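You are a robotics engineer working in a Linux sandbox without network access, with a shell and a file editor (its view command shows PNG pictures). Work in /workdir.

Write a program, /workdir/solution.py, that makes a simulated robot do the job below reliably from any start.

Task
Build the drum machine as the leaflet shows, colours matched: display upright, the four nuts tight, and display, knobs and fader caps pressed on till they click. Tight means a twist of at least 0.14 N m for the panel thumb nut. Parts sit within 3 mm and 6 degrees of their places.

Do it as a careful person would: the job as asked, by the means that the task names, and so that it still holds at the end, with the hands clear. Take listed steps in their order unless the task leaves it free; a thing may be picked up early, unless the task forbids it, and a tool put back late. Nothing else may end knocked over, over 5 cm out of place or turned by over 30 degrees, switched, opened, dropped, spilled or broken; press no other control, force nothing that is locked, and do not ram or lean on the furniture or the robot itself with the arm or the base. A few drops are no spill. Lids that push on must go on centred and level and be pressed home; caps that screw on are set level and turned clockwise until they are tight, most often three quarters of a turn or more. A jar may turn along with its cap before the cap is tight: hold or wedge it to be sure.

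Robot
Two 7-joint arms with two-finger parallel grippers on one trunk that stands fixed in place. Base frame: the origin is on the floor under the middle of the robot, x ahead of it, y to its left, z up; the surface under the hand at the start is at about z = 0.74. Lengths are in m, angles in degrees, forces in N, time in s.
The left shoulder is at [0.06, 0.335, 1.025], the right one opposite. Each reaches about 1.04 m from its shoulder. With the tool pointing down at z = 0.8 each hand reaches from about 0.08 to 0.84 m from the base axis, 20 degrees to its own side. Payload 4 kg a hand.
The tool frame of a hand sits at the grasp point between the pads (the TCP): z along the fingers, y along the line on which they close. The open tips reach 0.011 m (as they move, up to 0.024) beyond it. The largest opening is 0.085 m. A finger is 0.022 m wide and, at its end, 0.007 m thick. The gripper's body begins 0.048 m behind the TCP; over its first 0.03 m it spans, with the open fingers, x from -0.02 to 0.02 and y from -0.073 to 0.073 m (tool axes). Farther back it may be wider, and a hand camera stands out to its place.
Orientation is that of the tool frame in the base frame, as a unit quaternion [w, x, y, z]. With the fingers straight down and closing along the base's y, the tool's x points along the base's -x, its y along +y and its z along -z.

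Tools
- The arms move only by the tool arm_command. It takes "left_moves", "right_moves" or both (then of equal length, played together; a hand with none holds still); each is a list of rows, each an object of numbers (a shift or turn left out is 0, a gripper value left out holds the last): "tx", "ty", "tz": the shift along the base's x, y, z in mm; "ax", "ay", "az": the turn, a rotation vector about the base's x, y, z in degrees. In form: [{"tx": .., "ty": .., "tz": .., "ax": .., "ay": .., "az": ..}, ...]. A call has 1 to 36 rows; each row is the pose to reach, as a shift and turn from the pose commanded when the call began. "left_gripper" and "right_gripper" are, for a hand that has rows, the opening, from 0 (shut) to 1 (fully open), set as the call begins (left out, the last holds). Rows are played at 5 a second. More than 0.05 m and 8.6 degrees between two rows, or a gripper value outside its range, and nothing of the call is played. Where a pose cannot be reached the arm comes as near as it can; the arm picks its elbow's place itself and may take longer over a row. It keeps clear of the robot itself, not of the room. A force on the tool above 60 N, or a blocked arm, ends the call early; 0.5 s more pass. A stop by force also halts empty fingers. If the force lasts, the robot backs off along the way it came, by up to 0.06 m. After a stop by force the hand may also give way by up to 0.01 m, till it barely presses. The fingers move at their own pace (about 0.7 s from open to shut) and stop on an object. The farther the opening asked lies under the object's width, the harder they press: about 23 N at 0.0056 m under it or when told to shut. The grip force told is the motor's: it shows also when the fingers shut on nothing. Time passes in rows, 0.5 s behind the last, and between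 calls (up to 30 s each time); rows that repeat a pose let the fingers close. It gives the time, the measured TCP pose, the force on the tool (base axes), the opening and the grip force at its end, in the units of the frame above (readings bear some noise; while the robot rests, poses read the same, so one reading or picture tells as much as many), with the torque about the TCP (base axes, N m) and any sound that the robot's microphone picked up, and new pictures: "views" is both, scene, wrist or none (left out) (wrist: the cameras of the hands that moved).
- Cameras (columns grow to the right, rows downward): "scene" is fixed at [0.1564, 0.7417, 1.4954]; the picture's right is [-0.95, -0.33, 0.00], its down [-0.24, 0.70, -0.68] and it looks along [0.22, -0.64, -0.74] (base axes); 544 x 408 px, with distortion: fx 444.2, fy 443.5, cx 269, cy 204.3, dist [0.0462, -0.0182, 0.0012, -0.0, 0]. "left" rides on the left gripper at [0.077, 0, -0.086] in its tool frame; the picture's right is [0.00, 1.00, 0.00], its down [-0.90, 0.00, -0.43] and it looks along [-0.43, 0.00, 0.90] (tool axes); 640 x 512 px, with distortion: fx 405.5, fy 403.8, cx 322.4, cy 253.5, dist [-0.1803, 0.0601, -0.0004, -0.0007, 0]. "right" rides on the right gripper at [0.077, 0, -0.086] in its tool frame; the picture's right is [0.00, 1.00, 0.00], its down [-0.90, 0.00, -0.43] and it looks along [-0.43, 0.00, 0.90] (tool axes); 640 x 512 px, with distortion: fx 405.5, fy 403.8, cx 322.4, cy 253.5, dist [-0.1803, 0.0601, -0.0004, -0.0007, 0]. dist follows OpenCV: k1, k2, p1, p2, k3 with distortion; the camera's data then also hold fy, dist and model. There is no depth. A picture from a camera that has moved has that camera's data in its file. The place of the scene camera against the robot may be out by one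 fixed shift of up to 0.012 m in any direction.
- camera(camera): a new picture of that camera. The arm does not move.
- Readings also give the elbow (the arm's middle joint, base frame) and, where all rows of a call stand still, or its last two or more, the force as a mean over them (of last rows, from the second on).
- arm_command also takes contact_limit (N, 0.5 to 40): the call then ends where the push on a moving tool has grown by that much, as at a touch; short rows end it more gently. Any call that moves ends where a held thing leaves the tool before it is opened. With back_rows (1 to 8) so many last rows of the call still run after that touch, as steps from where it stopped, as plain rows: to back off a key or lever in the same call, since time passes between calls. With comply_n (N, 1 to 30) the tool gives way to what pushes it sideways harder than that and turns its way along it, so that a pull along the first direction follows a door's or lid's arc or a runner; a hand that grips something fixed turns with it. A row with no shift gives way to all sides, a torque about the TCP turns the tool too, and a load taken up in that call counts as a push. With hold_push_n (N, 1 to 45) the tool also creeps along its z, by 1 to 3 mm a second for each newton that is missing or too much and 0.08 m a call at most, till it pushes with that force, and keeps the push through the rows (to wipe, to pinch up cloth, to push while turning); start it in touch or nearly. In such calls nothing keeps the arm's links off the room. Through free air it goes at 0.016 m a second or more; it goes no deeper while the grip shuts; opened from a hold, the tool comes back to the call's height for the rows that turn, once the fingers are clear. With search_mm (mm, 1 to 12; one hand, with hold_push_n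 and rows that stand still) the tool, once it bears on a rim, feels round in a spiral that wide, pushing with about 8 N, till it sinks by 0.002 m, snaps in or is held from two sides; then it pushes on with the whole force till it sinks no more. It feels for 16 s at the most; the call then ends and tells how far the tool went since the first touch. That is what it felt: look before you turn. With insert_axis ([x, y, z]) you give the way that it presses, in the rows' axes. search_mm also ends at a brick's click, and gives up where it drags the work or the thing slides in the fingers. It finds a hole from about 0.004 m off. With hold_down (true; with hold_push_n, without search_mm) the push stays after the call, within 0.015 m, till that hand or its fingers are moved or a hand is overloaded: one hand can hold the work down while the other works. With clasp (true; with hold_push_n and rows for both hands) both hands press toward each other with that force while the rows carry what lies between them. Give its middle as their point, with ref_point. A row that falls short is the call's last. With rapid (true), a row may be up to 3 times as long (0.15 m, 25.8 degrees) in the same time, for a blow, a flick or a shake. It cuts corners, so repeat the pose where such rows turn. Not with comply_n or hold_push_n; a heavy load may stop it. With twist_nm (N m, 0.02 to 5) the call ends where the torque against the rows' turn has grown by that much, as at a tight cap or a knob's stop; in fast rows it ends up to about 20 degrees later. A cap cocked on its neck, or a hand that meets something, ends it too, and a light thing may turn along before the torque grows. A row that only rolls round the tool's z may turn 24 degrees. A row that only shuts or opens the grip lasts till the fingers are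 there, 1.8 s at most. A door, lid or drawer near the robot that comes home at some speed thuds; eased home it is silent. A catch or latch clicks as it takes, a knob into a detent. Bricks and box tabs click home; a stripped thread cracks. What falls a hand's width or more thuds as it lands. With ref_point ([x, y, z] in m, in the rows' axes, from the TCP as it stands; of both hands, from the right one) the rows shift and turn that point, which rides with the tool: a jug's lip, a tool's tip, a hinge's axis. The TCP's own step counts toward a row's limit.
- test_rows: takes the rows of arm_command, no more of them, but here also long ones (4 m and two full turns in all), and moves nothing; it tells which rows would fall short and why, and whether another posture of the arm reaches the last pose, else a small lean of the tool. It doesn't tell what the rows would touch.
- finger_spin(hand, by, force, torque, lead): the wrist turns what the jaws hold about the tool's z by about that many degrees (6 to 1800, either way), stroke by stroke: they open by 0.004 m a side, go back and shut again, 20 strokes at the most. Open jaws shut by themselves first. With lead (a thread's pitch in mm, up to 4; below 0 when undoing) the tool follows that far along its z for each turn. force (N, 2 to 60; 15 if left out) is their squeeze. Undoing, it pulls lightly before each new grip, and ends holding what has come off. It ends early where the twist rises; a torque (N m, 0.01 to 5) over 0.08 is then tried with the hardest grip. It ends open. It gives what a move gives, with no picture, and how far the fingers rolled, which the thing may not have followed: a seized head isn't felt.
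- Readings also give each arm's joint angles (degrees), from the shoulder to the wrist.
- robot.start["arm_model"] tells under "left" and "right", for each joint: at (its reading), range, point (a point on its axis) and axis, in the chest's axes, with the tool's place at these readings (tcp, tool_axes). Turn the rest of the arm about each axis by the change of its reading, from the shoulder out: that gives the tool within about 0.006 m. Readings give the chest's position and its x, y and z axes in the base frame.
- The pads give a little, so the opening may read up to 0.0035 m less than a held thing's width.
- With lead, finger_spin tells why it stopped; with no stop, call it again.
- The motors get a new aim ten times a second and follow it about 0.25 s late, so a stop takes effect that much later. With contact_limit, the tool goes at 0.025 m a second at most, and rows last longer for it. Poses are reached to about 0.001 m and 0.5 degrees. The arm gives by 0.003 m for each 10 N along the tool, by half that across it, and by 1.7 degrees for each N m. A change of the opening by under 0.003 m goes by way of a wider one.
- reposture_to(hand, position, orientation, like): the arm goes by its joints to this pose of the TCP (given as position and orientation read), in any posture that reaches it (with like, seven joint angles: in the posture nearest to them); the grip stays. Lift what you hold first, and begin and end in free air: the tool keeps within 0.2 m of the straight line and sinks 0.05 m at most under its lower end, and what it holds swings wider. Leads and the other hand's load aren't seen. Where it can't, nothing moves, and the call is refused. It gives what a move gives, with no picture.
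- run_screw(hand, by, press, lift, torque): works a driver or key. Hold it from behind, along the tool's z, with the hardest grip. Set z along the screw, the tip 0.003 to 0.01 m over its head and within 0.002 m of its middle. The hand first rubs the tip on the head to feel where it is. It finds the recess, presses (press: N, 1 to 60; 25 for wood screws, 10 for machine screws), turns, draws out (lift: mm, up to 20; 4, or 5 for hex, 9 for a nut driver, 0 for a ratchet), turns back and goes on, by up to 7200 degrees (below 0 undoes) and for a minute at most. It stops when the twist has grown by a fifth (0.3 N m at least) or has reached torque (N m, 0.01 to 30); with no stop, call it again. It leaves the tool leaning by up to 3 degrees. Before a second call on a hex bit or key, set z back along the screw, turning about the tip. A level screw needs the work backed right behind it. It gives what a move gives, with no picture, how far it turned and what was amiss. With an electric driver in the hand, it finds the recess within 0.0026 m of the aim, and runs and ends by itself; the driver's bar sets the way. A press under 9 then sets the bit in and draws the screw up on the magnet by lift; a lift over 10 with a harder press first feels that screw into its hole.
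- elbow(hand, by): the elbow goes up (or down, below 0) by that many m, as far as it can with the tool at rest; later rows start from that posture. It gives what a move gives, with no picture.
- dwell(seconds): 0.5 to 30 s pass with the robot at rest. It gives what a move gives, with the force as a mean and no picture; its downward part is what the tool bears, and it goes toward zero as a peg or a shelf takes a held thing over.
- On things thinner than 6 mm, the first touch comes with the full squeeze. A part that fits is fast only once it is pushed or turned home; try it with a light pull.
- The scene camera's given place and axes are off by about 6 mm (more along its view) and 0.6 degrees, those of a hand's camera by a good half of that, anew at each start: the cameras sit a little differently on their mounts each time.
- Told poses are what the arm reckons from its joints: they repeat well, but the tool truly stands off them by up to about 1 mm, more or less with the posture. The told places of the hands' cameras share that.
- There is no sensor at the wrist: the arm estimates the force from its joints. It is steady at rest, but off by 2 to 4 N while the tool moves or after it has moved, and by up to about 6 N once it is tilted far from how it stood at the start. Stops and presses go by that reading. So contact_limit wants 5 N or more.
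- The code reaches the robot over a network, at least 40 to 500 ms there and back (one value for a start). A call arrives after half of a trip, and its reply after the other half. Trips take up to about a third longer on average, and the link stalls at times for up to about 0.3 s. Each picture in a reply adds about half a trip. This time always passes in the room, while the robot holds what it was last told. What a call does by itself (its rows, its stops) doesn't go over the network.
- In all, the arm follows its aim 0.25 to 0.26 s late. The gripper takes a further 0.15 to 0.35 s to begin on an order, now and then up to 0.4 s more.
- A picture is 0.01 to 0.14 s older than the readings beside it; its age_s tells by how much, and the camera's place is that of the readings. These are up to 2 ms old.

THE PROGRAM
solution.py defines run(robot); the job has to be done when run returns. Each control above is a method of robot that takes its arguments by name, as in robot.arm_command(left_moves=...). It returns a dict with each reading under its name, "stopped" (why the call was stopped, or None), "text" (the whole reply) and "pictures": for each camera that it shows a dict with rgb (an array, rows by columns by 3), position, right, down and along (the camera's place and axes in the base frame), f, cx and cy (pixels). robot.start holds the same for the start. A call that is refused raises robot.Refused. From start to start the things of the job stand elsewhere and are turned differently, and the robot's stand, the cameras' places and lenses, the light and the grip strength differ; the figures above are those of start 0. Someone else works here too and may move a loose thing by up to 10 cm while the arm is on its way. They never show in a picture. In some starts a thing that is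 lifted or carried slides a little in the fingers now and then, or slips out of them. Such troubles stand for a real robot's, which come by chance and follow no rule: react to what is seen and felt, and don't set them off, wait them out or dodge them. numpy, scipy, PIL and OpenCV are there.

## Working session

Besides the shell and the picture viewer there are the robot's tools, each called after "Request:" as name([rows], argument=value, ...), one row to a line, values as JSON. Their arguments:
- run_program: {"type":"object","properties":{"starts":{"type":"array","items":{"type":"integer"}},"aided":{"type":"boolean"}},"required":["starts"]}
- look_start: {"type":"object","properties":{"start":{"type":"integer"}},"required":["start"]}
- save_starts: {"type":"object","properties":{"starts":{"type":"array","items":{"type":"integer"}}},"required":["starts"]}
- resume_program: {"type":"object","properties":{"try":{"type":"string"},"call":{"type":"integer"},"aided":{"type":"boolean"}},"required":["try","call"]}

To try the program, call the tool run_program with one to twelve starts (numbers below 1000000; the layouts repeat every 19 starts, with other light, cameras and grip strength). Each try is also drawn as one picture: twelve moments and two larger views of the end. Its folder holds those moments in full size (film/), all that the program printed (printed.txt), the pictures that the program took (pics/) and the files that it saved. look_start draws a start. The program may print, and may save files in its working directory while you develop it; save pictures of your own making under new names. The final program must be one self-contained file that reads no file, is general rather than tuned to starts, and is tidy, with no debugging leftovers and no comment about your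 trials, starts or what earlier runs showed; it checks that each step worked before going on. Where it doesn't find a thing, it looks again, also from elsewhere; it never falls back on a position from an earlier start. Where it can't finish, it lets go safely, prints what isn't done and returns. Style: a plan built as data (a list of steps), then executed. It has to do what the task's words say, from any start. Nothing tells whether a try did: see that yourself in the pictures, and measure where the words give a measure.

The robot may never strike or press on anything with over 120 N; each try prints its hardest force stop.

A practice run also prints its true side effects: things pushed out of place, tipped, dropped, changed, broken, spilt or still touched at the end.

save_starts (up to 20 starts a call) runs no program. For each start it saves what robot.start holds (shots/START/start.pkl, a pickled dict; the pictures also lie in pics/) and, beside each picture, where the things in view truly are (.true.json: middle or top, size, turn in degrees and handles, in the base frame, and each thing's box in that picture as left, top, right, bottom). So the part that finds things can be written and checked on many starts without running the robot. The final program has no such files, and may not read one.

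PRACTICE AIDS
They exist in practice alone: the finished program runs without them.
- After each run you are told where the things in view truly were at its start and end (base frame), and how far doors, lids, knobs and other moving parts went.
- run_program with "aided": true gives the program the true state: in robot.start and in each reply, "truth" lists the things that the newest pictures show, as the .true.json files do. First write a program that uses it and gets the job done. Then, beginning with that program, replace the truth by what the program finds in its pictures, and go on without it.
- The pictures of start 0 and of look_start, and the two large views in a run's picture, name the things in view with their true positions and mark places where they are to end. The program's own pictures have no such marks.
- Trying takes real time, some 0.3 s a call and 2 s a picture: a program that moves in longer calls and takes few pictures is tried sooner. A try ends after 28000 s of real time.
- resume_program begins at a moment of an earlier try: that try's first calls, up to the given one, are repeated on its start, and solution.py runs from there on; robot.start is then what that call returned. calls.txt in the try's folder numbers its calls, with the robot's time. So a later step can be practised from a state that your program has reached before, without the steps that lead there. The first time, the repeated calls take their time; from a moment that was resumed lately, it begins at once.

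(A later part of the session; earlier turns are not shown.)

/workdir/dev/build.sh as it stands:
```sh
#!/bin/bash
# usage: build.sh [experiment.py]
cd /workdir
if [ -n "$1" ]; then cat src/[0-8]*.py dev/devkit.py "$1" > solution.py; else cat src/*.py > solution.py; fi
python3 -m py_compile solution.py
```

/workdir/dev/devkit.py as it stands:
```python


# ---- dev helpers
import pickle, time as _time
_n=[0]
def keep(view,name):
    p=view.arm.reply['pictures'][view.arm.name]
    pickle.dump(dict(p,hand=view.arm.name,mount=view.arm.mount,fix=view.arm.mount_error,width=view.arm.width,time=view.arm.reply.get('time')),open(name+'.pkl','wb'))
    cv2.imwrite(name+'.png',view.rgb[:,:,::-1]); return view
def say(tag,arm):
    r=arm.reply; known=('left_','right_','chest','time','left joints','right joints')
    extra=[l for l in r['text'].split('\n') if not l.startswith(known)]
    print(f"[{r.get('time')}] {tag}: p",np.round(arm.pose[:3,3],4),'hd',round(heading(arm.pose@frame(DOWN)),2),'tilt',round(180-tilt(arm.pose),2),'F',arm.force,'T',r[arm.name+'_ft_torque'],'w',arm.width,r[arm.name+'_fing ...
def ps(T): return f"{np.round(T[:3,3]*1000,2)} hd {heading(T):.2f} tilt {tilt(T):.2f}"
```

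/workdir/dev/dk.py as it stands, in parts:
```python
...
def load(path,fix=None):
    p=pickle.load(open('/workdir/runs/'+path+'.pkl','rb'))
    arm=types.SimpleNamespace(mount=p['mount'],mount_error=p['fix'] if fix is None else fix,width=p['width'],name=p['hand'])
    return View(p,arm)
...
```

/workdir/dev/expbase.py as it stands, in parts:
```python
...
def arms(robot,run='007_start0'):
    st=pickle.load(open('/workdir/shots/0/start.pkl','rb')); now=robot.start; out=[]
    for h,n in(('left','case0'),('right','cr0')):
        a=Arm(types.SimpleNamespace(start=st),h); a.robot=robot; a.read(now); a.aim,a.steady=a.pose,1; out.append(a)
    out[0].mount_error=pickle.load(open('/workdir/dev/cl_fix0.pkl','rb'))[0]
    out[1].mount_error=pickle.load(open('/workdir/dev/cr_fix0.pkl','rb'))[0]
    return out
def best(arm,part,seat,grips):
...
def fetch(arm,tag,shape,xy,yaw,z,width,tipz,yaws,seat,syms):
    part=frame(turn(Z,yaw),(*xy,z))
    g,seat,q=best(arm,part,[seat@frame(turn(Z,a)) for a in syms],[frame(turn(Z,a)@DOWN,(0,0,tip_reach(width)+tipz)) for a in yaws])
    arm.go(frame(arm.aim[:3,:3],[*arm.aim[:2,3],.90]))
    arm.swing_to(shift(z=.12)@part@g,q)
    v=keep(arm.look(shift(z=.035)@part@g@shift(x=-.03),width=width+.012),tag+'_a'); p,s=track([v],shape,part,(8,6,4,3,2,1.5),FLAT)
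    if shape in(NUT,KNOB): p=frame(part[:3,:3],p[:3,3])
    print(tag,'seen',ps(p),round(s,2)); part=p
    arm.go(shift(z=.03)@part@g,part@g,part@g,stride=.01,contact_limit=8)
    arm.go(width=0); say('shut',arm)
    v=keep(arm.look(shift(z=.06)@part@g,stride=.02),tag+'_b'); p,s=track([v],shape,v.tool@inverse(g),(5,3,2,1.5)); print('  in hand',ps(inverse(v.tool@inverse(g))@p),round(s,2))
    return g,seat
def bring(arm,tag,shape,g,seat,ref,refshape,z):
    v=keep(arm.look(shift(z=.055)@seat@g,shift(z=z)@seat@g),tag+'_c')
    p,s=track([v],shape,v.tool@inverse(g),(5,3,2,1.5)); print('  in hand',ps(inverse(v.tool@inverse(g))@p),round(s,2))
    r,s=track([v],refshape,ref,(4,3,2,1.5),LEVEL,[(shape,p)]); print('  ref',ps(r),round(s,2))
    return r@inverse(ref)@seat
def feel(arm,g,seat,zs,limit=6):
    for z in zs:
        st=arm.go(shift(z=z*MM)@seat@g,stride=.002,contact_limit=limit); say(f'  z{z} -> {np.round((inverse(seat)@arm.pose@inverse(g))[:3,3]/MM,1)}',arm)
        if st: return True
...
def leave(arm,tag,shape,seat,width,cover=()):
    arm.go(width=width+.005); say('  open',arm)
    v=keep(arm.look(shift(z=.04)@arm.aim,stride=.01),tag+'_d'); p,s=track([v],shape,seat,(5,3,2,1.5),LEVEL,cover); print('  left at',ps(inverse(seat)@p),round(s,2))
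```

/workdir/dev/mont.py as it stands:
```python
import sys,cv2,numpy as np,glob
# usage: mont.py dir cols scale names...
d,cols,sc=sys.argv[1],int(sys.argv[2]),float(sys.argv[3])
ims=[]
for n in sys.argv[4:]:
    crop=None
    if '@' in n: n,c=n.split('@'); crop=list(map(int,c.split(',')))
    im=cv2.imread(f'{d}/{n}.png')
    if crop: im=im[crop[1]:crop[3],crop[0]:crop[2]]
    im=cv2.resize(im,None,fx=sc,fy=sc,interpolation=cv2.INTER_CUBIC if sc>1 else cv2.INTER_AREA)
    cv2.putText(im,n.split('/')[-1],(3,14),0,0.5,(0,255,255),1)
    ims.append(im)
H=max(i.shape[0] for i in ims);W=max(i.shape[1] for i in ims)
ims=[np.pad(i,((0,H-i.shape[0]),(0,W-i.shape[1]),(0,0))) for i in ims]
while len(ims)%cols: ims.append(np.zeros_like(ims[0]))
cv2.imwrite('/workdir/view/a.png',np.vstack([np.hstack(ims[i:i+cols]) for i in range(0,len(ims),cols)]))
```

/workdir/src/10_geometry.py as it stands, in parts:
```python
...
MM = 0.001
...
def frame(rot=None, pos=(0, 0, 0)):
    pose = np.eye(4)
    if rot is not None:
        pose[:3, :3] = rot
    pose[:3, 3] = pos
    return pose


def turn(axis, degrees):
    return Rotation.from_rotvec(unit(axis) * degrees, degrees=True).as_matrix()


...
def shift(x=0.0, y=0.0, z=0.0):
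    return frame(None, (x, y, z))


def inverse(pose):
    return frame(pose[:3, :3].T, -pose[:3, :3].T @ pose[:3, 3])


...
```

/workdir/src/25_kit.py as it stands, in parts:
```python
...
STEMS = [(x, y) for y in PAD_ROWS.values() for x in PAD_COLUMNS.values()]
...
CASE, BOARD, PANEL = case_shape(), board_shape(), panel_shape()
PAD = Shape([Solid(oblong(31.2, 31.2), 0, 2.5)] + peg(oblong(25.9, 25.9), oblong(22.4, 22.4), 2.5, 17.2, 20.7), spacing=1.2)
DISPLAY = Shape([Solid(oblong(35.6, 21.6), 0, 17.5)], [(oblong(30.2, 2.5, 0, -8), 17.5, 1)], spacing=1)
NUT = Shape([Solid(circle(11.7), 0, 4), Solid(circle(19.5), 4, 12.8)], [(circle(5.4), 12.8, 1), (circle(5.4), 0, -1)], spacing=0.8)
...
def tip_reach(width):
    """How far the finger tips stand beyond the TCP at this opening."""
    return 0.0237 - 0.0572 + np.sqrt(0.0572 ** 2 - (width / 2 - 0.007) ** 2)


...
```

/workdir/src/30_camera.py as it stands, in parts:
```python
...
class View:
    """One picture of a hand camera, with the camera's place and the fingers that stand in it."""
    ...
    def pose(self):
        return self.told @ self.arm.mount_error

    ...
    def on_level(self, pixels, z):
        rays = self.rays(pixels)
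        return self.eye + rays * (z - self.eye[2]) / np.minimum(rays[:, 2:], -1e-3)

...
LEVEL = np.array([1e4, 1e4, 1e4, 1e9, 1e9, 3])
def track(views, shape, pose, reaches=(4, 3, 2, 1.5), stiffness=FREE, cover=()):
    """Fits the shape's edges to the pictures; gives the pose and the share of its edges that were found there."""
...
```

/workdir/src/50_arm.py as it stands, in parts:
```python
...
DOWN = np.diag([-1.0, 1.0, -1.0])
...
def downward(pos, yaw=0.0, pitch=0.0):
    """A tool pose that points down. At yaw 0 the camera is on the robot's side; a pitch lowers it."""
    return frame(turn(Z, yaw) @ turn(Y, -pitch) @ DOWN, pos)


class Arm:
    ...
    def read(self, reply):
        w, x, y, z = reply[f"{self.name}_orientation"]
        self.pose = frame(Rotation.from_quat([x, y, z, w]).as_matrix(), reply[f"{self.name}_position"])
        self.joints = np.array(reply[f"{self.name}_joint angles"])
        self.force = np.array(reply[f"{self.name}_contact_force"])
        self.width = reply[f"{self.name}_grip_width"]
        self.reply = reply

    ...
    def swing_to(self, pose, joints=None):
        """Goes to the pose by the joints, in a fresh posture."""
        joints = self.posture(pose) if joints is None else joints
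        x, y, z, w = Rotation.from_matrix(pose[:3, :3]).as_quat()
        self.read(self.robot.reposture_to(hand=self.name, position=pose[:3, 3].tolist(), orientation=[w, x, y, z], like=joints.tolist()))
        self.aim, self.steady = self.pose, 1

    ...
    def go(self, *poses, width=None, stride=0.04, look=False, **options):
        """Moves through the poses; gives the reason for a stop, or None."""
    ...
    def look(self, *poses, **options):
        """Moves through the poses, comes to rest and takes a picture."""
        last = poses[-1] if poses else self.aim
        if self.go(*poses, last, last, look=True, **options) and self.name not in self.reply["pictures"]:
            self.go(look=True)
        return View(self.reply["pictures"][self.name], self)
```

View /workdir/view/a.png

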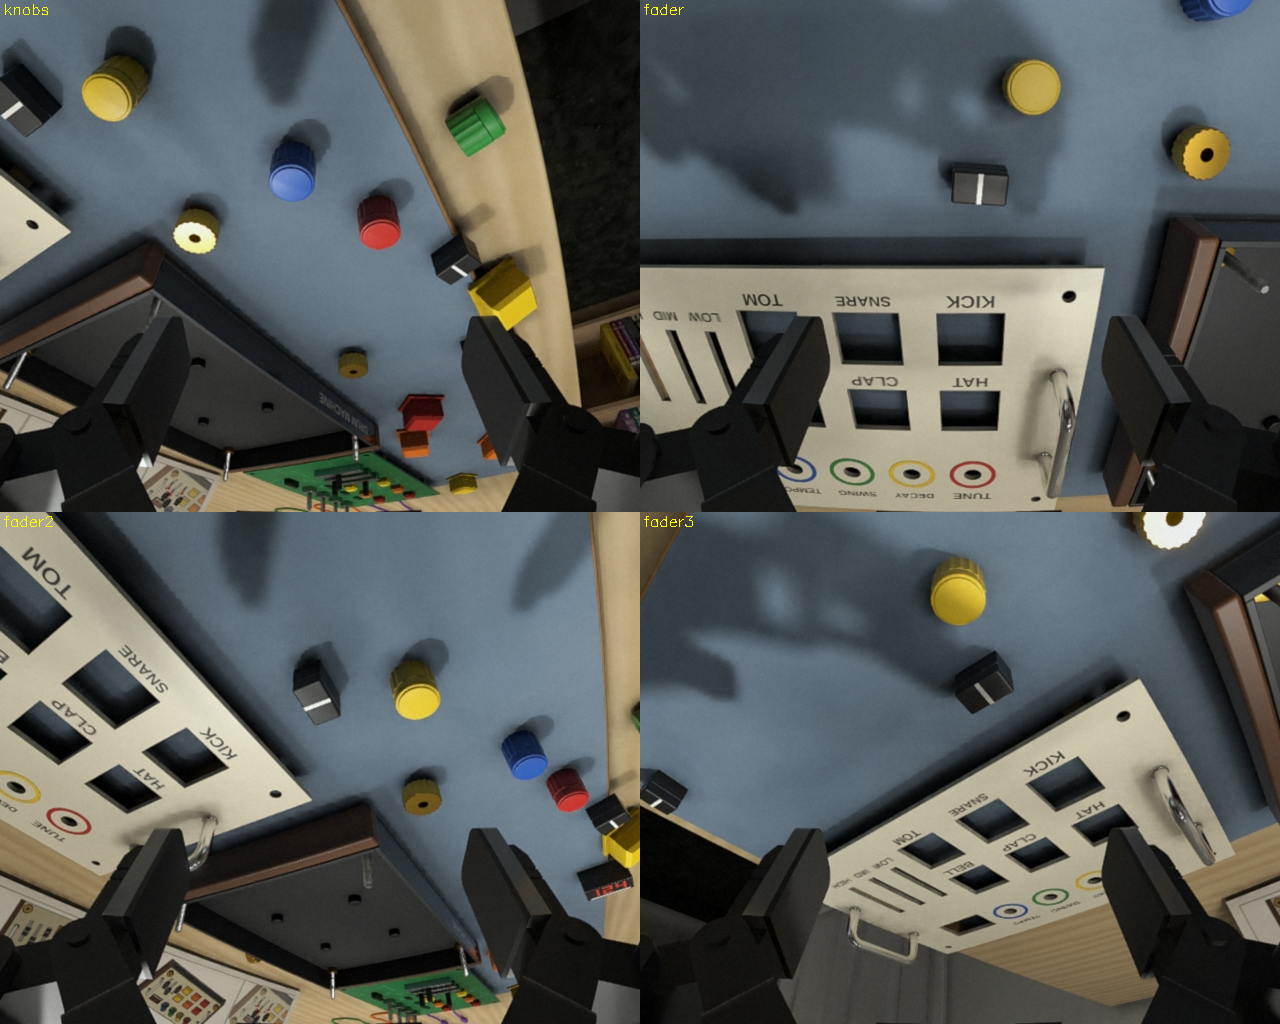

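```bash
cd /workdir && cat > /tmp/bp.py <<'E'
exec(open('/workdir/dev/dk.py').read())
st=pickle.load(open('/workdir/shots/0/start.pkl','rb'))
R=Arm(types.SimpleNamespace(start=st),'right'); R.mount_error=pickle.load(open('/workdir/dev/cr_fix0.pkl','rb'))[0]
def V(n):
    p=pickle.load(open(f'/workdir/runs/004_start0/{n}.pkl','rb'))
    return View(p,R)
k,f,f2,f3=V('knobs'),V('fader'),V('fader2'),V('fader3')
print('blue',k.on_level([293,181],.7667),'green',k.on_level([477,124],.749),'cap3',k.on_level([452,266],.7637))
print('cap1',f.on_level([340,188],.7637),f.on_level([[312,187],[366,190]],.7637),'cap2',f3.on_level([18,283],.7637))
v=View(st['pictures']['right'],R); print(v.on_level([[247,44],[607,10]],.76))
E
python3 /tmp/bp.py
```

```text
blue [[ 0.35978803 -0.09584087  0.7667    ]] green [[ 0.28987691 -0.07360942  0.749     ]] cap3 [[ 0.32235447 -0.01605256  0.7637    ]]
cap1 [[ 0.43017756 -0.17395572  0.7637    ]] [[ 0.42978785 -0.18390085  0.7637    ]
 [ 0.43090277 -0.16466686  0.7637    ]] cap2 [[ 0.36634234 -0.34585341  0.7637    ]]
[[ 0.36649834 -0.35398533  0.76      ]
 [ 0.32505932 -0.01433811  0.76      ]]
```

```bash
cd /workdir && cat dev/expbase.py > dev/exp3.py && cat >> dev/exp3.py <<'E'
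def fetch_tilted(arm,tag,shape,centre,rot,h,width,tipz,yaws,seat,syms):
    part=frame(rot,centre)@shift(z=-h/2)
    g,seat,q=best(arm,part,[seat@frame(turn(Z,a)) for a in syms],[frame(turn(Z,a)@DOWN,(0,0,tip_reach(width)+tipz)) for a in yaws])
    arm.go(frame(arm.aim[:3,:3],[*arm.aim[:2,3],.90]))
    arm.swing_to(part@shift(z=.12)@g,q)
    V=[keep(arm.look(part@shift(z=.05)@g@shift(x=-.06),width=width+.012),tag+'_a0'),keep(arm.look(part@shift(z=.035)@g@shift(x=-.0)),tag+'_a')]
    p,s=track(V,shape,part,(10,8,6,4,3,2,1.5))
    print(tag,'seen',ps(p),round(s,2)); part=p
    arm.go(part@shift(z=.03)@g,part@g,part@g,stride=.01,contact_limit=8); say('down',arm)
    arm.go(width=0); say('shut',arm)
    v=keep(arm.look(shift(z=.06)@part@g,stride=.02),tag+'_b'); p,s=track([v],shape,v.tool@inverse(g),(5,3,2,1.5)); print('  in hand',ps(inverse(v.tool@inverse(g))@p),round(s,2))
    return g,seat
def run(robot):
    L,R=arms(robot)
    board=frame(turn(Z,-90),(.5307,.0397,.7628))
    g,seat=fetch_tilted(L,'red2',PAD,(.305,.448,.757),turn(Y,-20)@turn(Z,159),.021,.026,.009,(0,90,180,270),board@shift(-.072,-.05),(0,90,180,270))
    bring(L,'red2',PAD,g,seat,board,BOARD,.028); feel(L,g,seat,(10,5,-3)); leave(L,'red2',PAD,seat,.026)
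    g,seat=fetch_tilted(L,'ye2',PAD,(.303,.034,.756),turn(Y,-22)@turn(Z,-179),.021,.026,.009,(90,270),board@shift(.016,-.05),(0,90,180,270))
    bring(L,'ye2',PAD,g,seat,board,BOARD,.028); feel(L,g,seat,(10,5,-3)); leave(L,'ye2',PAD,seat,.026)
    L.go(shift(z=.1)@L.aim); L.swing_to(downward([.3,.55,1.0],90))
    # panel
    R.swing_to(downward([.53,.04,.95],-10))
    V=[keep(R.look(downward([.53,.04,.90],y)),f'rb{i}') for i,y in enumerate((0,-90,-180))]
    cover=[(PAD,board@shift(x*MM,y*MM)) for x,y in STEMS]+[(DISPLAY,board@shift(.069,.046))]
    b,q=track(V,BOARD,board,cover=cover); print('board',ps(b),q)
    c,q=track(V,CASE,board@shift(z=-.014),cover=cover+[(BOARD,b)],stiffness=LEVEL); print('case',ps(c),q)
    panel=frame(turn(Z,-90),(.547,-.25,.764))
    V=[keep(R.look(downward([.547,-.25,.90],y)),f'rp{i}') for i,y in enumerate((-180,-90,0))]
    panel,q=track(V,PANEL,panel); print('panel',ps(panel),q)
    grip=frame(turn(Z,90)@DOWN,(-.006,-.006,tip_reach(.016)-.0045))
    v=keep(R.look(shift(z=.015)@panel@grip,width=.026),'ppre'); p,q=track([v],PANEL,panel); print('panel',ps(p),q)
    R.go(panel@grip,panel@grip,stride=.005,contact_limit=8); say('down',R)
    R.go(width=0); say('shut',R)
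    v=keep(R.look(),'ph0'); p,q=track([v],PANEL,panel); print('panel',ps(p),q,'in hand',ps(inverse(v.tool@inverse(grip))@p))
    v=keep(R.look(shift(z=.045)@R.aim,stride=.01),'ph1'); say('lift',R); p,q=track([v],PANEL,v.tool@inverse(grip)); print('panel',ps(p),q,'in hand',ps(inverse(v.tool@inverse(grip))@p))
    seat=c@shift(z=.029)
    v=keep(R.look(shift(z=.035)@seat@grip),'ph2'); say('over',R); p,q=track([v],PANEL,v.tool@inverse(grip)); print('panel',ps(p),q,'in hand',ps(inverse(v.tool@inverse(grip))@p))
    grip=inverse(p)@v.tool
    v=keep(R.look(shift(z=.020)@seat@grip,stride=.005),'ph3'); p,q=track([v],PANEL,v.tool@inverse(grip)); print('panel in seat',ps(inverse(seat)@p),q)
    feel(R,grip,seat,(16,14,13,12,11,10,9,8))
    v=keep(R.look(),'ph4'); p,q=track([v],PANEL,v.tool@inverse(grip)); print('panel in seat',ps(inverse(seat)@p),q)
    R.go(width=.024); say('open',R)
    v=keep(R.look(shift(z=.1)@R.aim),'ph5'); p,q=track([v],PANEL,seat,(8,6,4,3,2,1.5)); print('panel in seat',ps(inverse(seat)@p),q)
E
dev/build.sh dev/exp3.py
```

```text
(no output)
```

Request:
resume_program(try="runs/008_start0", call=102)

```text
start 0: the program crashed; ended at 236 s after 0 calls; force stops 0; side effects: none; picture: runs/009_start0/film.png
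truly, at the start (base frame, m): drum machine case middle [0.53, 0.04, 0.769], turned -90.0 degrees; drum circuit board middle [0.55, 0.33, 0.776], turned -90.0 degrees; red drum pad middle [0.305, 0.448, 0.757], turned 159.0 degrees; orange drum pad middle [0.427, 0.221, 0.759], turned -16.0 degrees; yellow drum pad middle [0.431, 0.428, 0.759], turned 123.0 degrees; red drum pad middle [0.396, 0.153, 0.759], turned -38.0 degrees; orange drum pad middle [0.358, 0.288, 0.759], turned 57.0 degrees; yellow drum pad middle [0.303, 0.034, 0.756], turned -179.0 degrees; drum machine panel middle [0.547, -0.25, 0.777], turned -90.0 degrees; tempo display middle [0.322, 0.084, 0.758], turned -174.0 degrees; panel thumb nut middle [0.41, 0.053, 0.755], turned -147.0 degrees; panel thumb nut middle [0.657, 0.084, 0.749], turned -89.0 degrees; panel thumb nut middle [0.416, -0.091, 0.755], turned -123.0 degrees; panel thumb nut middle [0.281, -0.159, 0.746], turned 68.0 degrees; red encoder knob middle [0.343, -0.055, 0.758], turned 15.0 degrees; yellow encoder knob middle [0.395, -0.158, 0.758], turned 6.0 degrees
truly, at the end (base frame, m): drum machine case middle [0.53, 0.04, 0.769], turned -90.0 degrees; drum circuit board middle [0.531, 0.04, 0.776], turned -90.0 degrees; red drum pad middle [0.305, 0.448, 0.757], turned 159.0 degrees; orange drum pad middle [0.525, 0.067, 0.774], turned 0.0 degrees; yellow drum pad middle [0.525, 0.023, 0.774], turned 90.0 degrees; red drum pad middle [0.525, 0.112, 0.774], turned 0.0 degrees; orange drum pad middle [0.481, 0.067, 0.774], turned 90.0 degrees; yellow drum pad middle [0.303, 0.034, 0.756], turned -179.0 degrees; drum machine panel middle [0.547, -0.25, 0.777], turned -90.0 degrees; tempo display middle [0.577, -0.029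, 0.772], turned -90.0 degrees; panel thumb nut middle [0.41, 0.053, 0.755], turned -147.0 degrees; panel thumb nut middle [0.657, 0.084, 0.749], turned -89.0 degrees; panel thumb nut middle [0.416, -0.091, 0.755], turned -123.0 degrees; panel thumb nut middle [0.281, -0.159, 0.746], turned 68.0 degrees; red encoder knob middle [0.343, -0.055, 0.758], turned 15.0 degrees; yellow encoder knob middle [0.395, -0.158, 0.758], turned 6.0 degrees
Traceback (most recent call last):
  File "solution.py", line 574, in run
    g,seat=fetch_tilted(L,'red2',PAD,(.305,.448,.757),turn(Y,-20)@turn(Z,159),.021,.026,.009,(0,90,180,270),board@shift(-.072,-.05),(0,90,180,270))
           ~~~~~~~~~~~~^^^^^^^^^^^^^^^^^^^^^^^^^^^^^^^^^^^^^^^^^^^^^^^^^^^^^^^^^^^^^^^^^^^^^^^^^^^^^^^^^^^^^^^^^^^^^^^^^^^^^^^^^^^^^^^^^^^^^^^^^^^^
  File "solution.py", line 561, in fetch_tilted
    g,seat,q=best(arm,part,[seat@frame(turn(Z,a)) for a in syms],[frame(turn(Z,a)@DOWN,(0,0,tip_reach(width)+tipz)) for a in yaws])
             ~~~~^^^^^^^^^^^^^^^^^^^^^^^^^^^^^^^^^^^^^^^^^^^^^^^^^^^^^^^^^^^^^^^^^^^^^^^^^^^^^^^^^^^^^^^^^^^^^^^^^^^^^^^^^^^^^^^^^^
  File "solution.py", line 532, in best
    return min(opts)[2:]
           ~~~^^^^^^
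ValueError: min() iterable argument is empty
```

```bash
cd /workdir && python3 - <<'E'
s=open('dev/exp3.py').read()
s=s.replace("""[frame(turn(Z,a)@DOWN,(0,0,tip_reach(width)+tipz)) for a in yaws])
    arm.go(frame(arm.aim[:3,:3],[*arm.aim[:2,3],.90]))
    arm.swing_to(part""","""[shift(z=tipz)@frame(turn(Z,a)@turn(Y,pt)@DOWN)@shift(z=-tip_reach(width)) for a in yaws for pt in(-20,20) if (part[:3,:3]@turn(Z,a)@turn(Y,pt))[2,2]>.97])
    arm.go(frame(arm.aim[:3,:3],[*arm.aim[:2,3],.90]))
    arm.swing_to(part""")
s=s.replace("arm.swing_to(part@shift(z=.12)@g,q)","arm.swing_to(shift(z=.12)@part@g,q)").replace("part@shift(z=.05)@g@shift(x=-.06)","part@g@shift(x=-.05,z=-.05)").replace("part@shift(z=.035)@g@shift(x=-.0)","part@g@shift(z=-.035)").replace("arm.go(part@shift(z=.03)@g,","arm.go(part@g@shift(z=-.03),")
open('dev/exp3.py','w').write(s)
E
dev/build.sh dev/exp3.py
```

```text
(no output)
```

Request:
resume_program(try="runs/008_start0", call=102)

```text
start 0: the program crashed; ended at 266 s after 13 calls; force stops 0; side effects: none; picture: runs/010_start0/film.png
truly, at the start (base frame, m): drum machine case middle [0.53, 0.04, 0.769], turned -90.0 degrees; drum circuit board middle [0.55, 0.33, 0.776], turned -90.0 degrees; red drum pad middle [0.305, 0.448, 0.757], turned 159.0 degrees; orange drum pad middle [0.427, 0.221, 0.759], turned -16.0 degrees; yellow drum pad middle [0.431, 0.428, 0.759], turned 123.0 degrees; red drum pad middle [0.396, 0.153, 0.759], turned -38.0 degrees; orange drum pad middle [0.358, 0.288, 0.759], turned 57.0 degrees; yellow drum pad middle [0.303, 0.034, 0.756], turned -179.0 degrees; drum machine panel middle [0.547, -0.25, 0.777], turned -90.0 degrees; tempo display middle [0.322, 0.084, 0.758], turned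 -174.0 degrees; panel thumb nut middle [0.41, 0.053, 0.755], turned -147.0 degrees; panel thumb nut middle [0.657, 0.084, 0.749], turned -89.0 degrees; panel thumb nut middle [0.416, -0.091, 0.755], turned -123.0 degrees; panel thumb nut middle [0.281, -0.159, 0.746], turned 68.0 degrees; red encoder knob middle [0.343, -0.055, 0.758], turned 15.0 degrees; yellow encoder knob middle [0.395, -0.158, 0.758], turned 6.0 degrees
truly, at the end (base frame, m): drum machine case middle [0.53, 0.04, 0.769], turned -90.0 degrees; drum circuit board middle [0.53, 0.04, 0.776], turned -90.0 degrees; red drum pad middle [0.479, 0.112, 0.774], turned -180.0 degrees; orange drum pad middle [0.524, 0.067, 0.774], turned 1.0 degrees; yellow drum pad middle [0.525, 0.023, 0.774], turned 90.0 degrees; red drum pad middle [0.524, 0.112, 0.774], turned 1.0 degrees; orange drum pad middle [0.48, 0.067, 0.774], turned 90.0 degrees; yellow drum pad middle [0.303, 0.034, 0.756], turned -179.0 degrees; drum machine panel middle [0.547, -0.25, 0.777], turned -90.0 degrees; panel thumb nut middle [0.41, 0.053, 0.755], turned -147.0 degrees; panel thumb nut middle [0.657, 0.084, 0.749], turned -89.0 degrees; panel thumb nut middle [0.416, -0.091, 0.755], turned -123.0 degrees; panel thumb nut middle [0.281, -0.159, 0.746], turned 68.0 degrees; red encoder knob middle [0.343, -0.055, 0.758], turned 15.0 degrees; green encoder knob middle [0.291, -0.074, 0.749], turned -78.0 degrees; blue encoder knob middle [0.361, -0.096, 0.758], turned -17.0 degrees
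red2 seen [309.39 447.82 746.81] hd 160.35 tilt 20.37 0.65
[248.8] down: p [0.3061 0.445  0.7783] hd 161.55 tilt 6.89 F [-1.6  0.5  0.3] T [0.0, -0.1, 0.01] w 0.0385 0.1 
[250.3] shut: p [0.3062 0.4451 0.7788] hd 161.55 tilt 7.0 F [-1.1  0.9  2. ] T [0.0, -0.02, -0.11] w 0.0259 22.9 
  in hand [3.29 0.3  0.43] hd 0.68 tilt 11.01 0.54
  in hand [2.77 0.2  0.3 ] hd 0.27 tilt 8.73 0.56
  ref [531.67  39.34 763.54] hd -90.00 tilt 0.00 0.46
[258.8]   z10 -> [-0.3  0.1  9.6]: p [0.489  0.1116 0.8034] hd -179.77 tilt 20.04 F [-0.3  0.3  1.5] T [-0.03, 0.02, 0.03] w 0.0259 23.1 
[260.2]   z5 -> [-0.5 -0.2  5.6]: p [0.4892 0.1119 0.7994] hd -179.77 tilt 19.92 F [ 0.2 -0.6  3.7] T [-0.1, -0.13, 0.08] w 0.0259 23.5 
[262.2]   z-3 -> [ 0.1 -0.1  0.8]: p [0.4886 0.1117 0.7946] hd -179.77 tilt 20.04 F [-0.7  0.9  1.6] T [0.0, -0.1, 0.22] w 0.0259 23.1 ["stopped in row 5 (left hand): the force on the tool changed by as much as was asked; the commanded pose now lies on the row's line, as far along as the tool got"]
[263.8]   open: p [0.4886 0.1117 0.7946] hd -179.77 tilt 20.04 F [0.6 1.1 0.2] T [-0.03, 0.15, 0.2] w 0.0313 0.0 
  left at [ 0.77 -0.03  0.9 ] hd 0.07 tilt 0.00 0.77
Traceback (most recent call last):
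  File "solution.py", line 576, in run
    g,seat=fetch_tilted(L,'ye2',PAD,(.303,.034,.756),turn(Y,-22)@turn(Z,-179),.021,.026,.009,(90,270),board@shift(.016,-.05),(0,90,180,270))
           ~~~~~~~~~~~~^^^^^^^^^^^^^^^^^^^^^^^^^^^^^^^^^^^^^^^^^^^^^^^^^^^^^^^^^^^^^^^^^^^^^^^^^^^^^^^^^^^^^^^^^^^^^^^^^^^^^^^^^^^^^^^^^^^^^
  File "solution.py", line 561, in fetch_tilted
    g,seat,q=best(arm,part,[seat@frame(turn(Z,a)) for a in syms],[shift(z=tipz)@frame(turn(Z,a)@turn(Y,pt)@DOWN)@shift(z=-tip_reach(width)) for a in yaws for pt in(-20,20) if (part[:3,:3]@turn(Z,a)@turn(Y,pt))[2,2]>.97])
             ~~~~^^^^^^^^^^^^^^^^^^^^^^^^^^^^^^^^^^^^^^^^^^^^^^^^^^^^^^^^^^^^^^^^^^^^^^^^^^^^^^^^^^^^^^^^^^^^^^^^^^^^^^^^^^^^^^^^^^^^^^^^^^^^^^^^^^^^^^^^^^^^^^^^^^^^^^^^^^^^^^^^^^^^^^^^^^^^^^^^^^^^^^^^^^^^^^^^^^^^^^^^^^^
  File "solution.py", line 532, in best
    return min(opts)[2:]
           ~~~^^^^^^
ValueError: min() iterable argument is empty
```

```bash
cd /workdir && python3 - <<'E'
s=open('dev/exp3.py').read()
s=s.replace(".021,.026,.009,(90,270)",".021,.026,.009,(0,180)")
s='\n'.join(l for l in s.split('\n') if "'red2'" not in l)
open('dev/exp3.py','w').write(s)
E
dev/build.sh dev/exp3.py; tail -1 runs/010_start0/calls.txt
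```

```text
115 265.9 s arm_command
```

Request:
resume_program(try="runs/010_start0", call=115)

```text
start 0: the program ran to its end; ended at 356 s after 40 calls; force stops 0; side effects: none; picture: runs/011_start0/film.png
truly, at the start (base frame, m): drum machine case middle [0.53, 0.04, 0.769], turned -90.0 degrees; drum circuit board middle [0.55, 0.33, 0.776], turned -90.0 degrees; red drum pad middle [0.305, 0.448, 0.757], turned 159.0 degrees; orange drum pad middle [0.427, 0.221, 0.759], turned -16.0 degrees; yellow drum pad middle [0.431, 0.428, 0.759], turned 123.0 degrees; red drum pad middle [0.396, 0.153, 0.759], turned -38.0 degrees; orange drum pad middle [0.358, 0.288, 0.759], turned 57.0 degrees; yellow drum pad middle [0.303, 0.034, 0.756], turned -179.0 degrees; drum machine panel middle [0.547, -0.25, 0.777], turned -90.0 degrees; tempo display middle [0.322, 0.084, 0.758], turned -174.0 degrees; panel thumb nut middle [0.41, 0.053, 0.755], turned -147.0 degrees; panel thumb nut middle [0.657, 0.084, 0.749], turned -89.0 degrees; panel thumb nut middle [0.416, -0.091, 0.755], turned -123.0 degrees; panel thumb nut middle [0.281, -0.159, 0.746], turned 68.0 degrees; red encoder knob middle [0.343, -0.055, 0.758], turned 15.0 degrees; yellow encoder knob middle [0.395, -0.158, 0.758], turned 6.0 degrees
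truly, at the end (base frame, m): drum machine case middle [0.53, 0.04, 0.769], turned -90.0 degrees; drum circuit board middle [0.53, 0.04, 0.776], turned -90.0 degrees; red drum pad middle [0.479, 0.112, 0.774], turned -180.0 degrees; orange drum pad middle [0.524, 0.068, 0.774], turned 1.0 degrees; yellow drum pad middle [0.525, 0.023, 0.774], turned 90.0 degrees; red drum pad middle [0.524, 0.112, 0.774], turned 0.0 degrees; orange drum pad middle [0.48, 0.068, 0.774], turned 90.0 degrees; yellow drum pad middle [0.48, 0.023, 0.774], turned 180.0 degrees; drum machine panel middle [0.531, 0.04, 0.791], turned -90.0 degrees; tempo display middle [0.576, -0.029, 0.772], turned -90.0 degrees; panel thumb nut middle [0.41, 0.053, 0.755], turned -147.0 degrees; panel thumb nut middle [0.657, 0.084, 0.749], turned -89.0 degrees; panel thumb nut middle [0.416, -0.091, 0.755], turned -123.0 degrees; panel thumb nut middle [0.281, -0.159, 0.746], turned 68.0 degrees; red encoder knob middle [0.343, -0.055, 0.758], turned 15.0 degrees; yellow encoder knob middle [0.395, -0.158, 0.758], turned 6.0 degrees
 0.53  1.23] hd -0.34 tilt 0.00 0.73
board [529.94  40.61 764.12] hd -89.73 tilt 0.11 0.7723713686649659
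case [530.17  40.7  749.22] hd -89.99 tilt 0.00 0.7744617546574644
panel [ 547.31 -249.35  764.54] hd -90.03 tilt 0.13 0.9168806228190872
panel [ 547.43 -249.09  764.73] hd -89.99 tilt 0.09 0.8476243225815868
[331.2] down: p [ 0.5412 -0.2432  0.7832] hd -0.23 tilt 0.11 F [ 1.1  2.6 -0.1] T [-0.38, 0.14, -0.01] w 0.0259 0.1 
[332.6] shut: p [ 0.5414 -0.2437  0.7836] hd -0.11 tilt 0.16 F [ 1.2 -0.4  0.5] T [-0.07, 0.07, -0.07] w 0.0151 23.0 
panel [ 547.12 -248.5   764.81] hd -90.07 tilt 0.08 0.7947356178971952 in hand [-0.86 -0.38  0.53] hd 0.05 tilt 0.13
[336.2] lift: p [ 0.5411 -0.2433  0.8284] hd -0.23 tilt 0.11 F [ 3.3  2.7 -3.7] T [-0.32, 0.53, -0.15] w 0.0151 23.2 
panel [ 547.   -248.21  809.86] hd -90.21 tilt 0.13 0.7511231322092118 in hand [-1.   -0.38  0.47] hd -0.01 tilt 0.09
[339.2] over: p [0.5243 0.0468 0.8324] hd 0.11 tilt 0.11 F [ 2.6  2.9 -2.8] T [-0.37, 0.5, -0.05] w 0.0151 22.9 
panel [529.97  41.7  813.54] hd -89.90 tilt 0.17 0.7977221346018065 in hand [-0.86 -0.41  0.54] hd 0.01 tilt 0.06
panel in seat [-0.67  0.4  19.93] hd 0.07 tilt 0.16 0.8277671219249662
[342.8]   z16 -> [-0.2  0.1 16.1]: p [0.5247 0.0461 0.813 ] hd 0.11 tilt 0.11 F [ 2.1  1.4 -1.8] T [-0.16, 0.37, 0.06] w 0.0151 22.9 
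[344.0]   z14 -> [-0.1  0.  14.1]: p [0.5246 0.046  0.811 ] hd 0.11 tilt 0.23 F [ 1.8  1.9 -3.6] T [-0.15, 0.31, -0.08] w 0.0151 22.7 
[345.0]   z13 -> [-0.5 -0.3 13. ]: p [0.5243 0.0464 0.8099] hd 0.11 tilt 0.11 F [ 0.7  0.3 -1.2] T [0.08, 0.27, 0.0] w 0.0151 22.8 
[345.9]   z12 -> [-0.2 -0.4 12. ]: p [0.5242 0.0461 0.8089] hd 0.11 tilt 0.11 F [ 2.2  0.6 -0.9] T [0.05, 0.43, 0.04] w 0.0151 23.0 
[346.9]   z11 -> [-0.4 -0.1 11.9]: p [0.5244 0.0463 0.8088] hd 0.11 tilt 0.16 F [2.2 1.7 0.9] T [-0.04, 0.42, 0.02] w 0.0151 23.1 
[348.0]   z10 -> [-0.4 -0.2 11.9]: p [0.5244 0.0462 0.8088] hd 0.11 tilt 0.0 F [1.6 2.5 3.6] T [0.05, 0.46, 0.0] w 0.0151 22.5 
[348.9]   z9 -> [-0.4 -0.2 11.9]: p [0.5244 0.0462 0.8088] hd 0.11 tilt 0.11 F [1.4 3.3 5.2] T [-0.02, 0.51, 0.05] w 0.0151 23.1 
[349.9]   z8 -> [-0.4 -0.2 11.9]: p [0.5244 0.0462 0.8088] hd 0.11 tilt 0.11 F [0.6 3.1 7. ] T [-0.09, 0.49, 0.06] w 0.0151 22.8 
panel in seat [-0.46  0.44 12.12] hd 0.06 tilt 0.08 0.8186275642910525
[353.7] open: p [0.5246 0.0454 0.809 ] hd 0.11 tilt 0.0 F [2.1 1.6 0.7] T [-0.1, 0.32, 0.08] w 0.0241 0.1 
panel in seat [0.59 0.41 0.7 ] hd -0.01 tilt 0.12 0.9075581544060298
```

```bash
cd /workdir && python3 dev/mont.py runs/011_start0 2 1 ph1 ph3 ph4 ph5; tail -1 runs/011_start0/calls.txt
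```

```text
155 355.5 s arm_command
```

View /workdir/view/a.png

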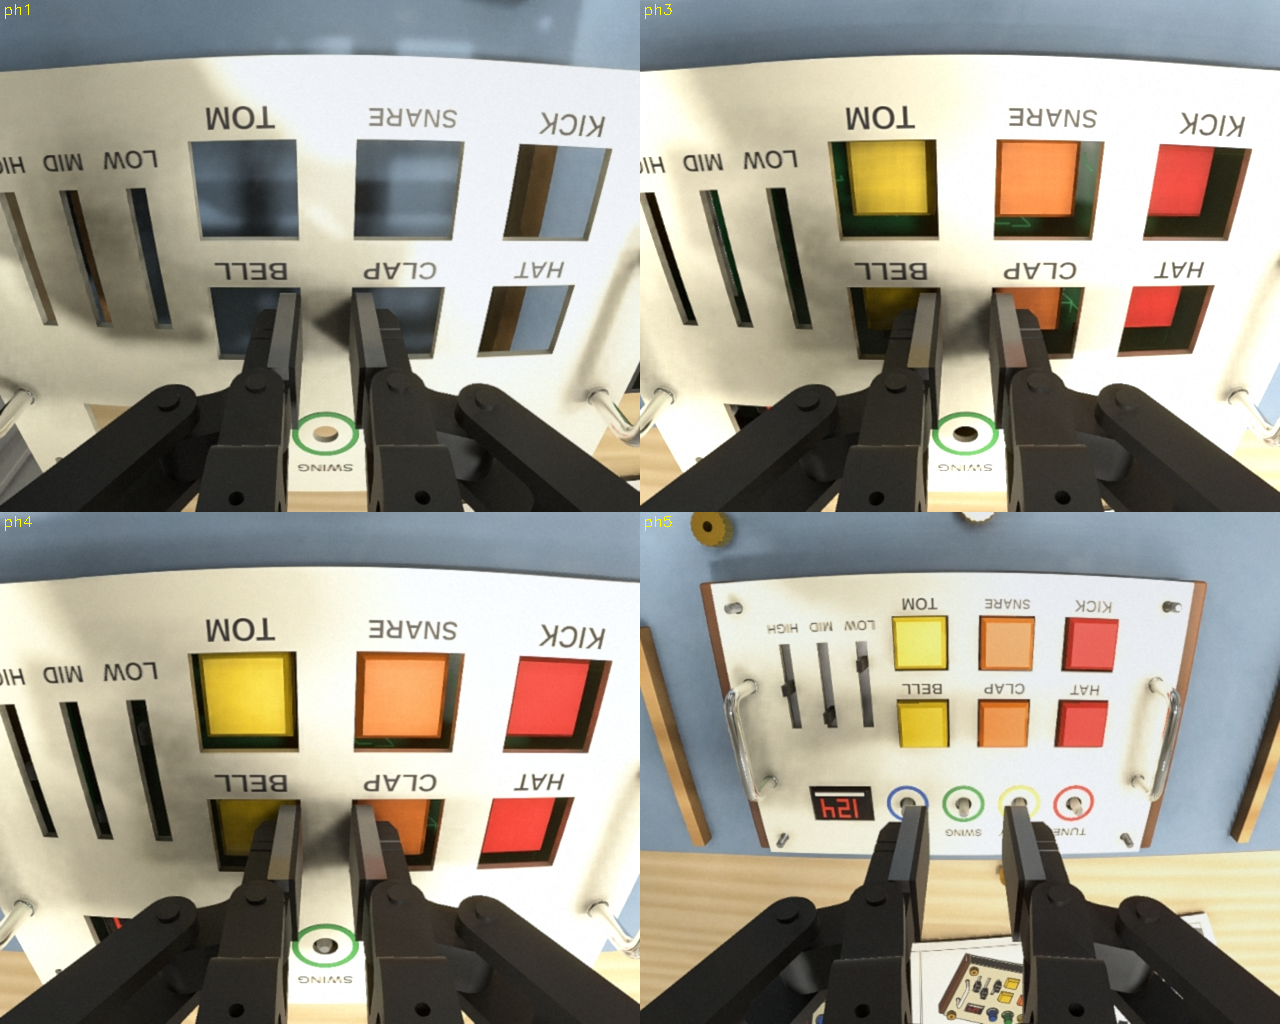

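```bash
cd /workdir
cat dev/expbase.py > dev/exp4.py && cat >> dev/exp4.py <<'E'
def spin(arm,**kw):
    arm.read(arm.robot.finger_spin(hand=arm.name,**kw)); arm.aim,arm.steady=arm.pose,0; say(f'  spin {kw}',arm); print('    j7',arm.joints[6])
def run(robot):
    L,R=arms(robot)
    panel=frame(turn(Z,-90),(.5306,.0401,.7784))
    V=[keep(R.look(downward([.53,.04,.90],y)),f'rp{i}') for i,y in enumerate((0,-90,-180))]
    panel,q=track(V,PANEL,panel); print('panel',ps(panel),q)
    g,seat=fetch(R,'nut1',NUT,(.416,-.091),0,.7487,.0195,.003,(0,90,180,270),panel@shift(.112,-.072),(0,90,180,270))
    bring(R,'nut1',NUT,g,seat,panel,PANEL,.018); feel(R,g,seat,(13,11,10,9,8,7,6,5,4,3,2,1,0,-1))
    keep(R.look(),'nut1_on')
    spin(R,by=360,force=15,torque=.2,lead=.8); print(np.round((inverse(seat)@R.pose@inverse(g))[:3,3]/MM,1))
    keep(R.look(),'nut1_s1')
    spin(R,by=1080,force=15,torque=.2,lead=.8); print(np.round((inverse(seat)@R.pose@inverse(g))[:3,3]/MM,1))
    keep(R.look(),'nut1_s2')
    leave(R,'nut1',NUT,seat,.0195)
E
dev/build.sh dev/exp4.py
```

```text
(no output)
```

Request:
resume_program(try="runs/011_start0", call=155)

```text
start 0: the program ran to its end; ended at 495 s after 31 calls; force stops 0; side effects: none; picture: runs/012_start0/film.png
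truly, at the start (base frame, m): drum machine case middle [0.53, 0.04, 0.769], turned -90.0 degrees; drum circuit board middle [0.55, 0.33, 0.776], turned -90.0 degrees; red drum pad middle [0.305, 0.448, 0.757], turned 159.0 degrees; orange drum pad middle [0.427, 0.221, 0.759], turned -16.0 degrees; yellow drum pad middle [0.431, 0.428, 0.759], turned 123.0 degrees; red drum pad middle [0.396, 0.153, 0.759], turned -38.0 degrees; orange drum pad middle [0.358, 0.288, 0.759], turned 57.0 degrees; yellow drum pad middle [0.303, 0.034, 0.756], turned -179.0 degrees; drum machine panel middle [0.547, -0.25, 0.777], turned -90.0 degrees; tempo display middle [0.322, 0.084, 0.758], turned -174.0 degrees; panel thumb nut middle [0.41, 0.053, 0.755], turned -147.0 degrees; panel thumb nut middle [0.657, 0.084, 0.749], turned -89.0 degrees; panel thumb nut middle [0.416, -0.091, 0.755], turned -123.0 degrees; panel thumb nut middle [0.281, -0.159, 0.746], turned 68.0 degrees; red encoder knob middle [0.343, -0.055, 0.758], turned 15.0 degrees; yellow encoder knob middle [0.395, -0.158, 0.758], turned 6.0 degrees
truly, at the end (base frame, m): drum machine case middle [0.53, 0.04, 0.769], turned -90.0 degrees; drum circuit board middle [0.53, 0.04, 0.776], turned -90.0 degrees; red drum pad middle [0.479, 0.112, 0.774], turned -180.0 degrees; orange drum pad middle [0.524, 0.068, 0.774], turned 1.0 degrees; yellow drum pad middle [0.524, 0.023, 0.774], turned 90.0 degrees; red drum pad middle [0.524, 0.112, 0.774], turned 0.0 degrees; orange drum pad middle [0.48, 0.068, 0.774], turned 90.0 degrees; yellow drum pad middle [0.48, 0.023, 0.774], turned 180.0 degrees; drum machine panel middle [0.53, 0.04, 0.791], turned -90.0 degrees; tempo display middle [0.576, -0.029, 0.772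], turned -90.0 degrees; panel thumb nut middle [0.41, 0.053, 0.755], turned -147.0 degrees; panel thumb nut middle [0.458, -0.072, 0.786], turned 67.0 degrees; panel thumb nut middle [0.281, -0.159, 0.746], turned 68.0 degrees; red encoder knob middle [0.343, -0.055, 0.758], turned 15.0 degrees; yellow encoder knob middle [0.395, -0.158, 0.758], turned 6.0 degrees; green encoder knob middle [0.291, -0.074, 0.749], turned -78.0 degrees
[ 0.459  -0.0713  0.8179] hd 180.0 tilt 0.32 F [ 1.1  2.  -0.2] T [-0.23, 0.21, -0.03] w 0.0184 23.0 
[381.5]   z11 -> [-0.3  0.  11.1]: p [ 0.4581 -0.0716  0.8165] hd 180.0 tilt 0.32 F [3.1 0.3 0.9] T [-0.03, 0.48, -0.08] w 0.0184 22.6 
[382.5]   z10 -> [-0.2  0.   9.9]: p [ 0.4582 -0.0716  0.8153] hd 180.0 tilt 0.32 F [1.3 3.3 0.1] T [-0.55, 0.29, -0.09] w 0.0184 22.7 
[383.4]   z9 -> [-0.2  0.1  8.8]: p [ 0.4582 -0.0715  0.8142] hd 180.0 tilt 0.32 F [2.  3.3 2.3] T [-0.62, 0.33, -0.02] w 0.0184 22.9 
[384.4]   z8 -> [-0.2  0.   7.6]: p [ 0.4582 -0.0716  0.813 ] hd 180.0 tilt 0.32 F [1.2 2.2 0.2] T [-0.41, 0.26, -0.02] w 0.0184 23.2 
[385.4]   z7 -> [-0.2 -0.2  6.5]: p [ 0.4582 -0.0718  0.8119] hd 180.0 tilt 0.32 F [1.8 1.9 1.2] T [-0.33, 0.29, -0.02] w 0.0184 22.7 
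[386.4]   z6 -> [-0.3  0.1  6.5]: p [ 0.4582 -0.0718  0.8119] hd 180.0 tilt 0.34 F [2.2 1.8 1.7] T [-0.35, 0.26, -0.1] w 0.0184 22.3 
[387.4]   z5 -> [-0.5  0.3  4.4]: p [ 0.458  -0.0716  0.8098] hd 180.0 tilt 0.34 F [2.3 2.  2. ] T [-0.24, 0.27, -0.03] w 0.0184 22.9 
[388.3]   z4 -> [-0.4  0.3  4.6]: p [ 0.4581 -0.0716  0.81  ] hd 180.0 tilt 0.34 F [2.8 3.3 2.4] T [-0.42, 0.39, -0.04] w 0.0184 22.4 
[389.4]   z3 -> [-0.   0.   3.2]: p [ 0.4584 -0.0716  0.8086] hd 180.0 tilt 0.32 F [1.8 3.1 0.9] T [-0.52, 0.33, -0.02] w 0.0184 23.0 
[390.4]   z2 -> [ 0.3 -0.4  2.2]: p [ 0.4587 -0.072   0.8076] hd 180.0 tilt 0.32 F [2.  1.9 0.9] T [-0.37, 0.33, -0.03] w 0.0184 22.5 
[391.4]   z1 -> [ 0.2 -0.4  2.2]: p [ 0.4586 -0.072   0.8076] hd 180.0 tilt 0.32 F [2.2 2.7 4.3] T [-0.48, 0.47, -0.04] w 0.0184 23.0 
[392.4]   z0 -> [ 0.2 -0.4  2.2]: p [ 0.4586 -0.072   0.8076] hd 180.0 tilt 0.32 F [1.8 1.9 6.7] T [-0.44, 0.5, 0.0] w 0.0184 22.6 
[393.3]   z-1 -> [ 0.3 -0.4  2.2]: p [ 0.4587 -0.072   0.8076] hd 180.0 tilt 0.32 F [1.4 1.2 9.7] T [-0.4, 0.5, -0.01] w 0.0184 22.8 
[426.4]   spin {'by': 360, 'force': 15, 'torque': 0.2, 'lead': 0.8}: p [ 0.4585 -0.0719  0.8068] hd -179.77 tilt 0.11 F [2.5 1.5 0.3] T [-0.15, 0.61, -0.12] w 0.0284 0.0 ['fingers rolled: 360.0', 'strokes: 4']
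    j7 -33.6
[-0.  -0.1  1.4]
[489.5]   spin {'by': 1080, 'force': 15, 'torque': 0.2, 'lead': 0.8}: p [ 0.4585 -0.0716  0.8051] hd -0.23 tilt 0.62 F [1.6 3.1 1.1] T [-0.28, 0.3, -0.04] w 0.0284 0.1 ['fingers rolled: 900.0', 'strokes: 6']
    j7 -175.4
[ 0.2  0.  -0.3]
[492.6]   open: p [ 0.4585 -0.0716  0.8051] hd -0.23 tilt 0.62 F [0.7 2.9 0.3] T [-0.24, 0.15, -0.08] w 0.0245 0.1 
  left at [0.6  0.97 0.09] hd 10.48 tilt 0.00 0.76
```

```bash
cd /workdir && head -8 runs/012_start0/printed.txt | cut -c1-250; tail -8 runs/012_start0/calls.txt; python3 dev/mont.py runs/012_start0 3 2 nut1_b@200,200,440,440 nut1_c@200,200,440,440 nut1_on@200,200,440,440 nut1_s1@200,200,440,440 nut1_s2@200,200,440,440 nut1_d@200,150,440,390
```

```text
panel [530.5   40.32 778.88] hd -89.97 tilt 0.16 0.8343479573550209
nut1 seen [415.95 -90.28 748.7 ] hd 0.00 tilt 0.00 0.71
[375.0] shut: p [ 0.4167 -0.0905  0.7747] hd 180.0 tilt 0.32 F [1.6 1.3 0. ] T [-0.28, 0.29, -0.02] w 0.0184 23.1 
  in hand [-1.9  -1.2  -0.36] hd -9.17 tilt 2.71 0.66
  in hand [-1.45 -1.58  0.39] hd -1.44 tilt 6.01 0.55
  ref [530.57  40.4  779.02] hd -89.92 tilt 0.16 0.62
[380.5]   z13 -> [ 0.6  0.3 12.5]: p [ 0.459  -0.0713  0.8179] hd 180.0 tilt 0.32 F [ 1.1  2.  -0.2] T [-0.23, 0.21, -0.03] w 0.0184 23.0 
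[381.5]   z11 -> [-0.3  0.  11.1]: p [ 0.4581 -0.0716  0.8165] hd 180.0 tilt 0.32 F [3.1 0.3 0.9] T [-0.03, 0.48, -0.08] w 0.0184 22.6 
179 393.3 s arm_command
180 394.5 s arm_command
181 426.4 s finger_spin
182 427.6 s arm_command
183 489.5 s finger_spin
184 490.8 s arm_command
185 492.6 s arm_command
186 494.8 s arm_command
```

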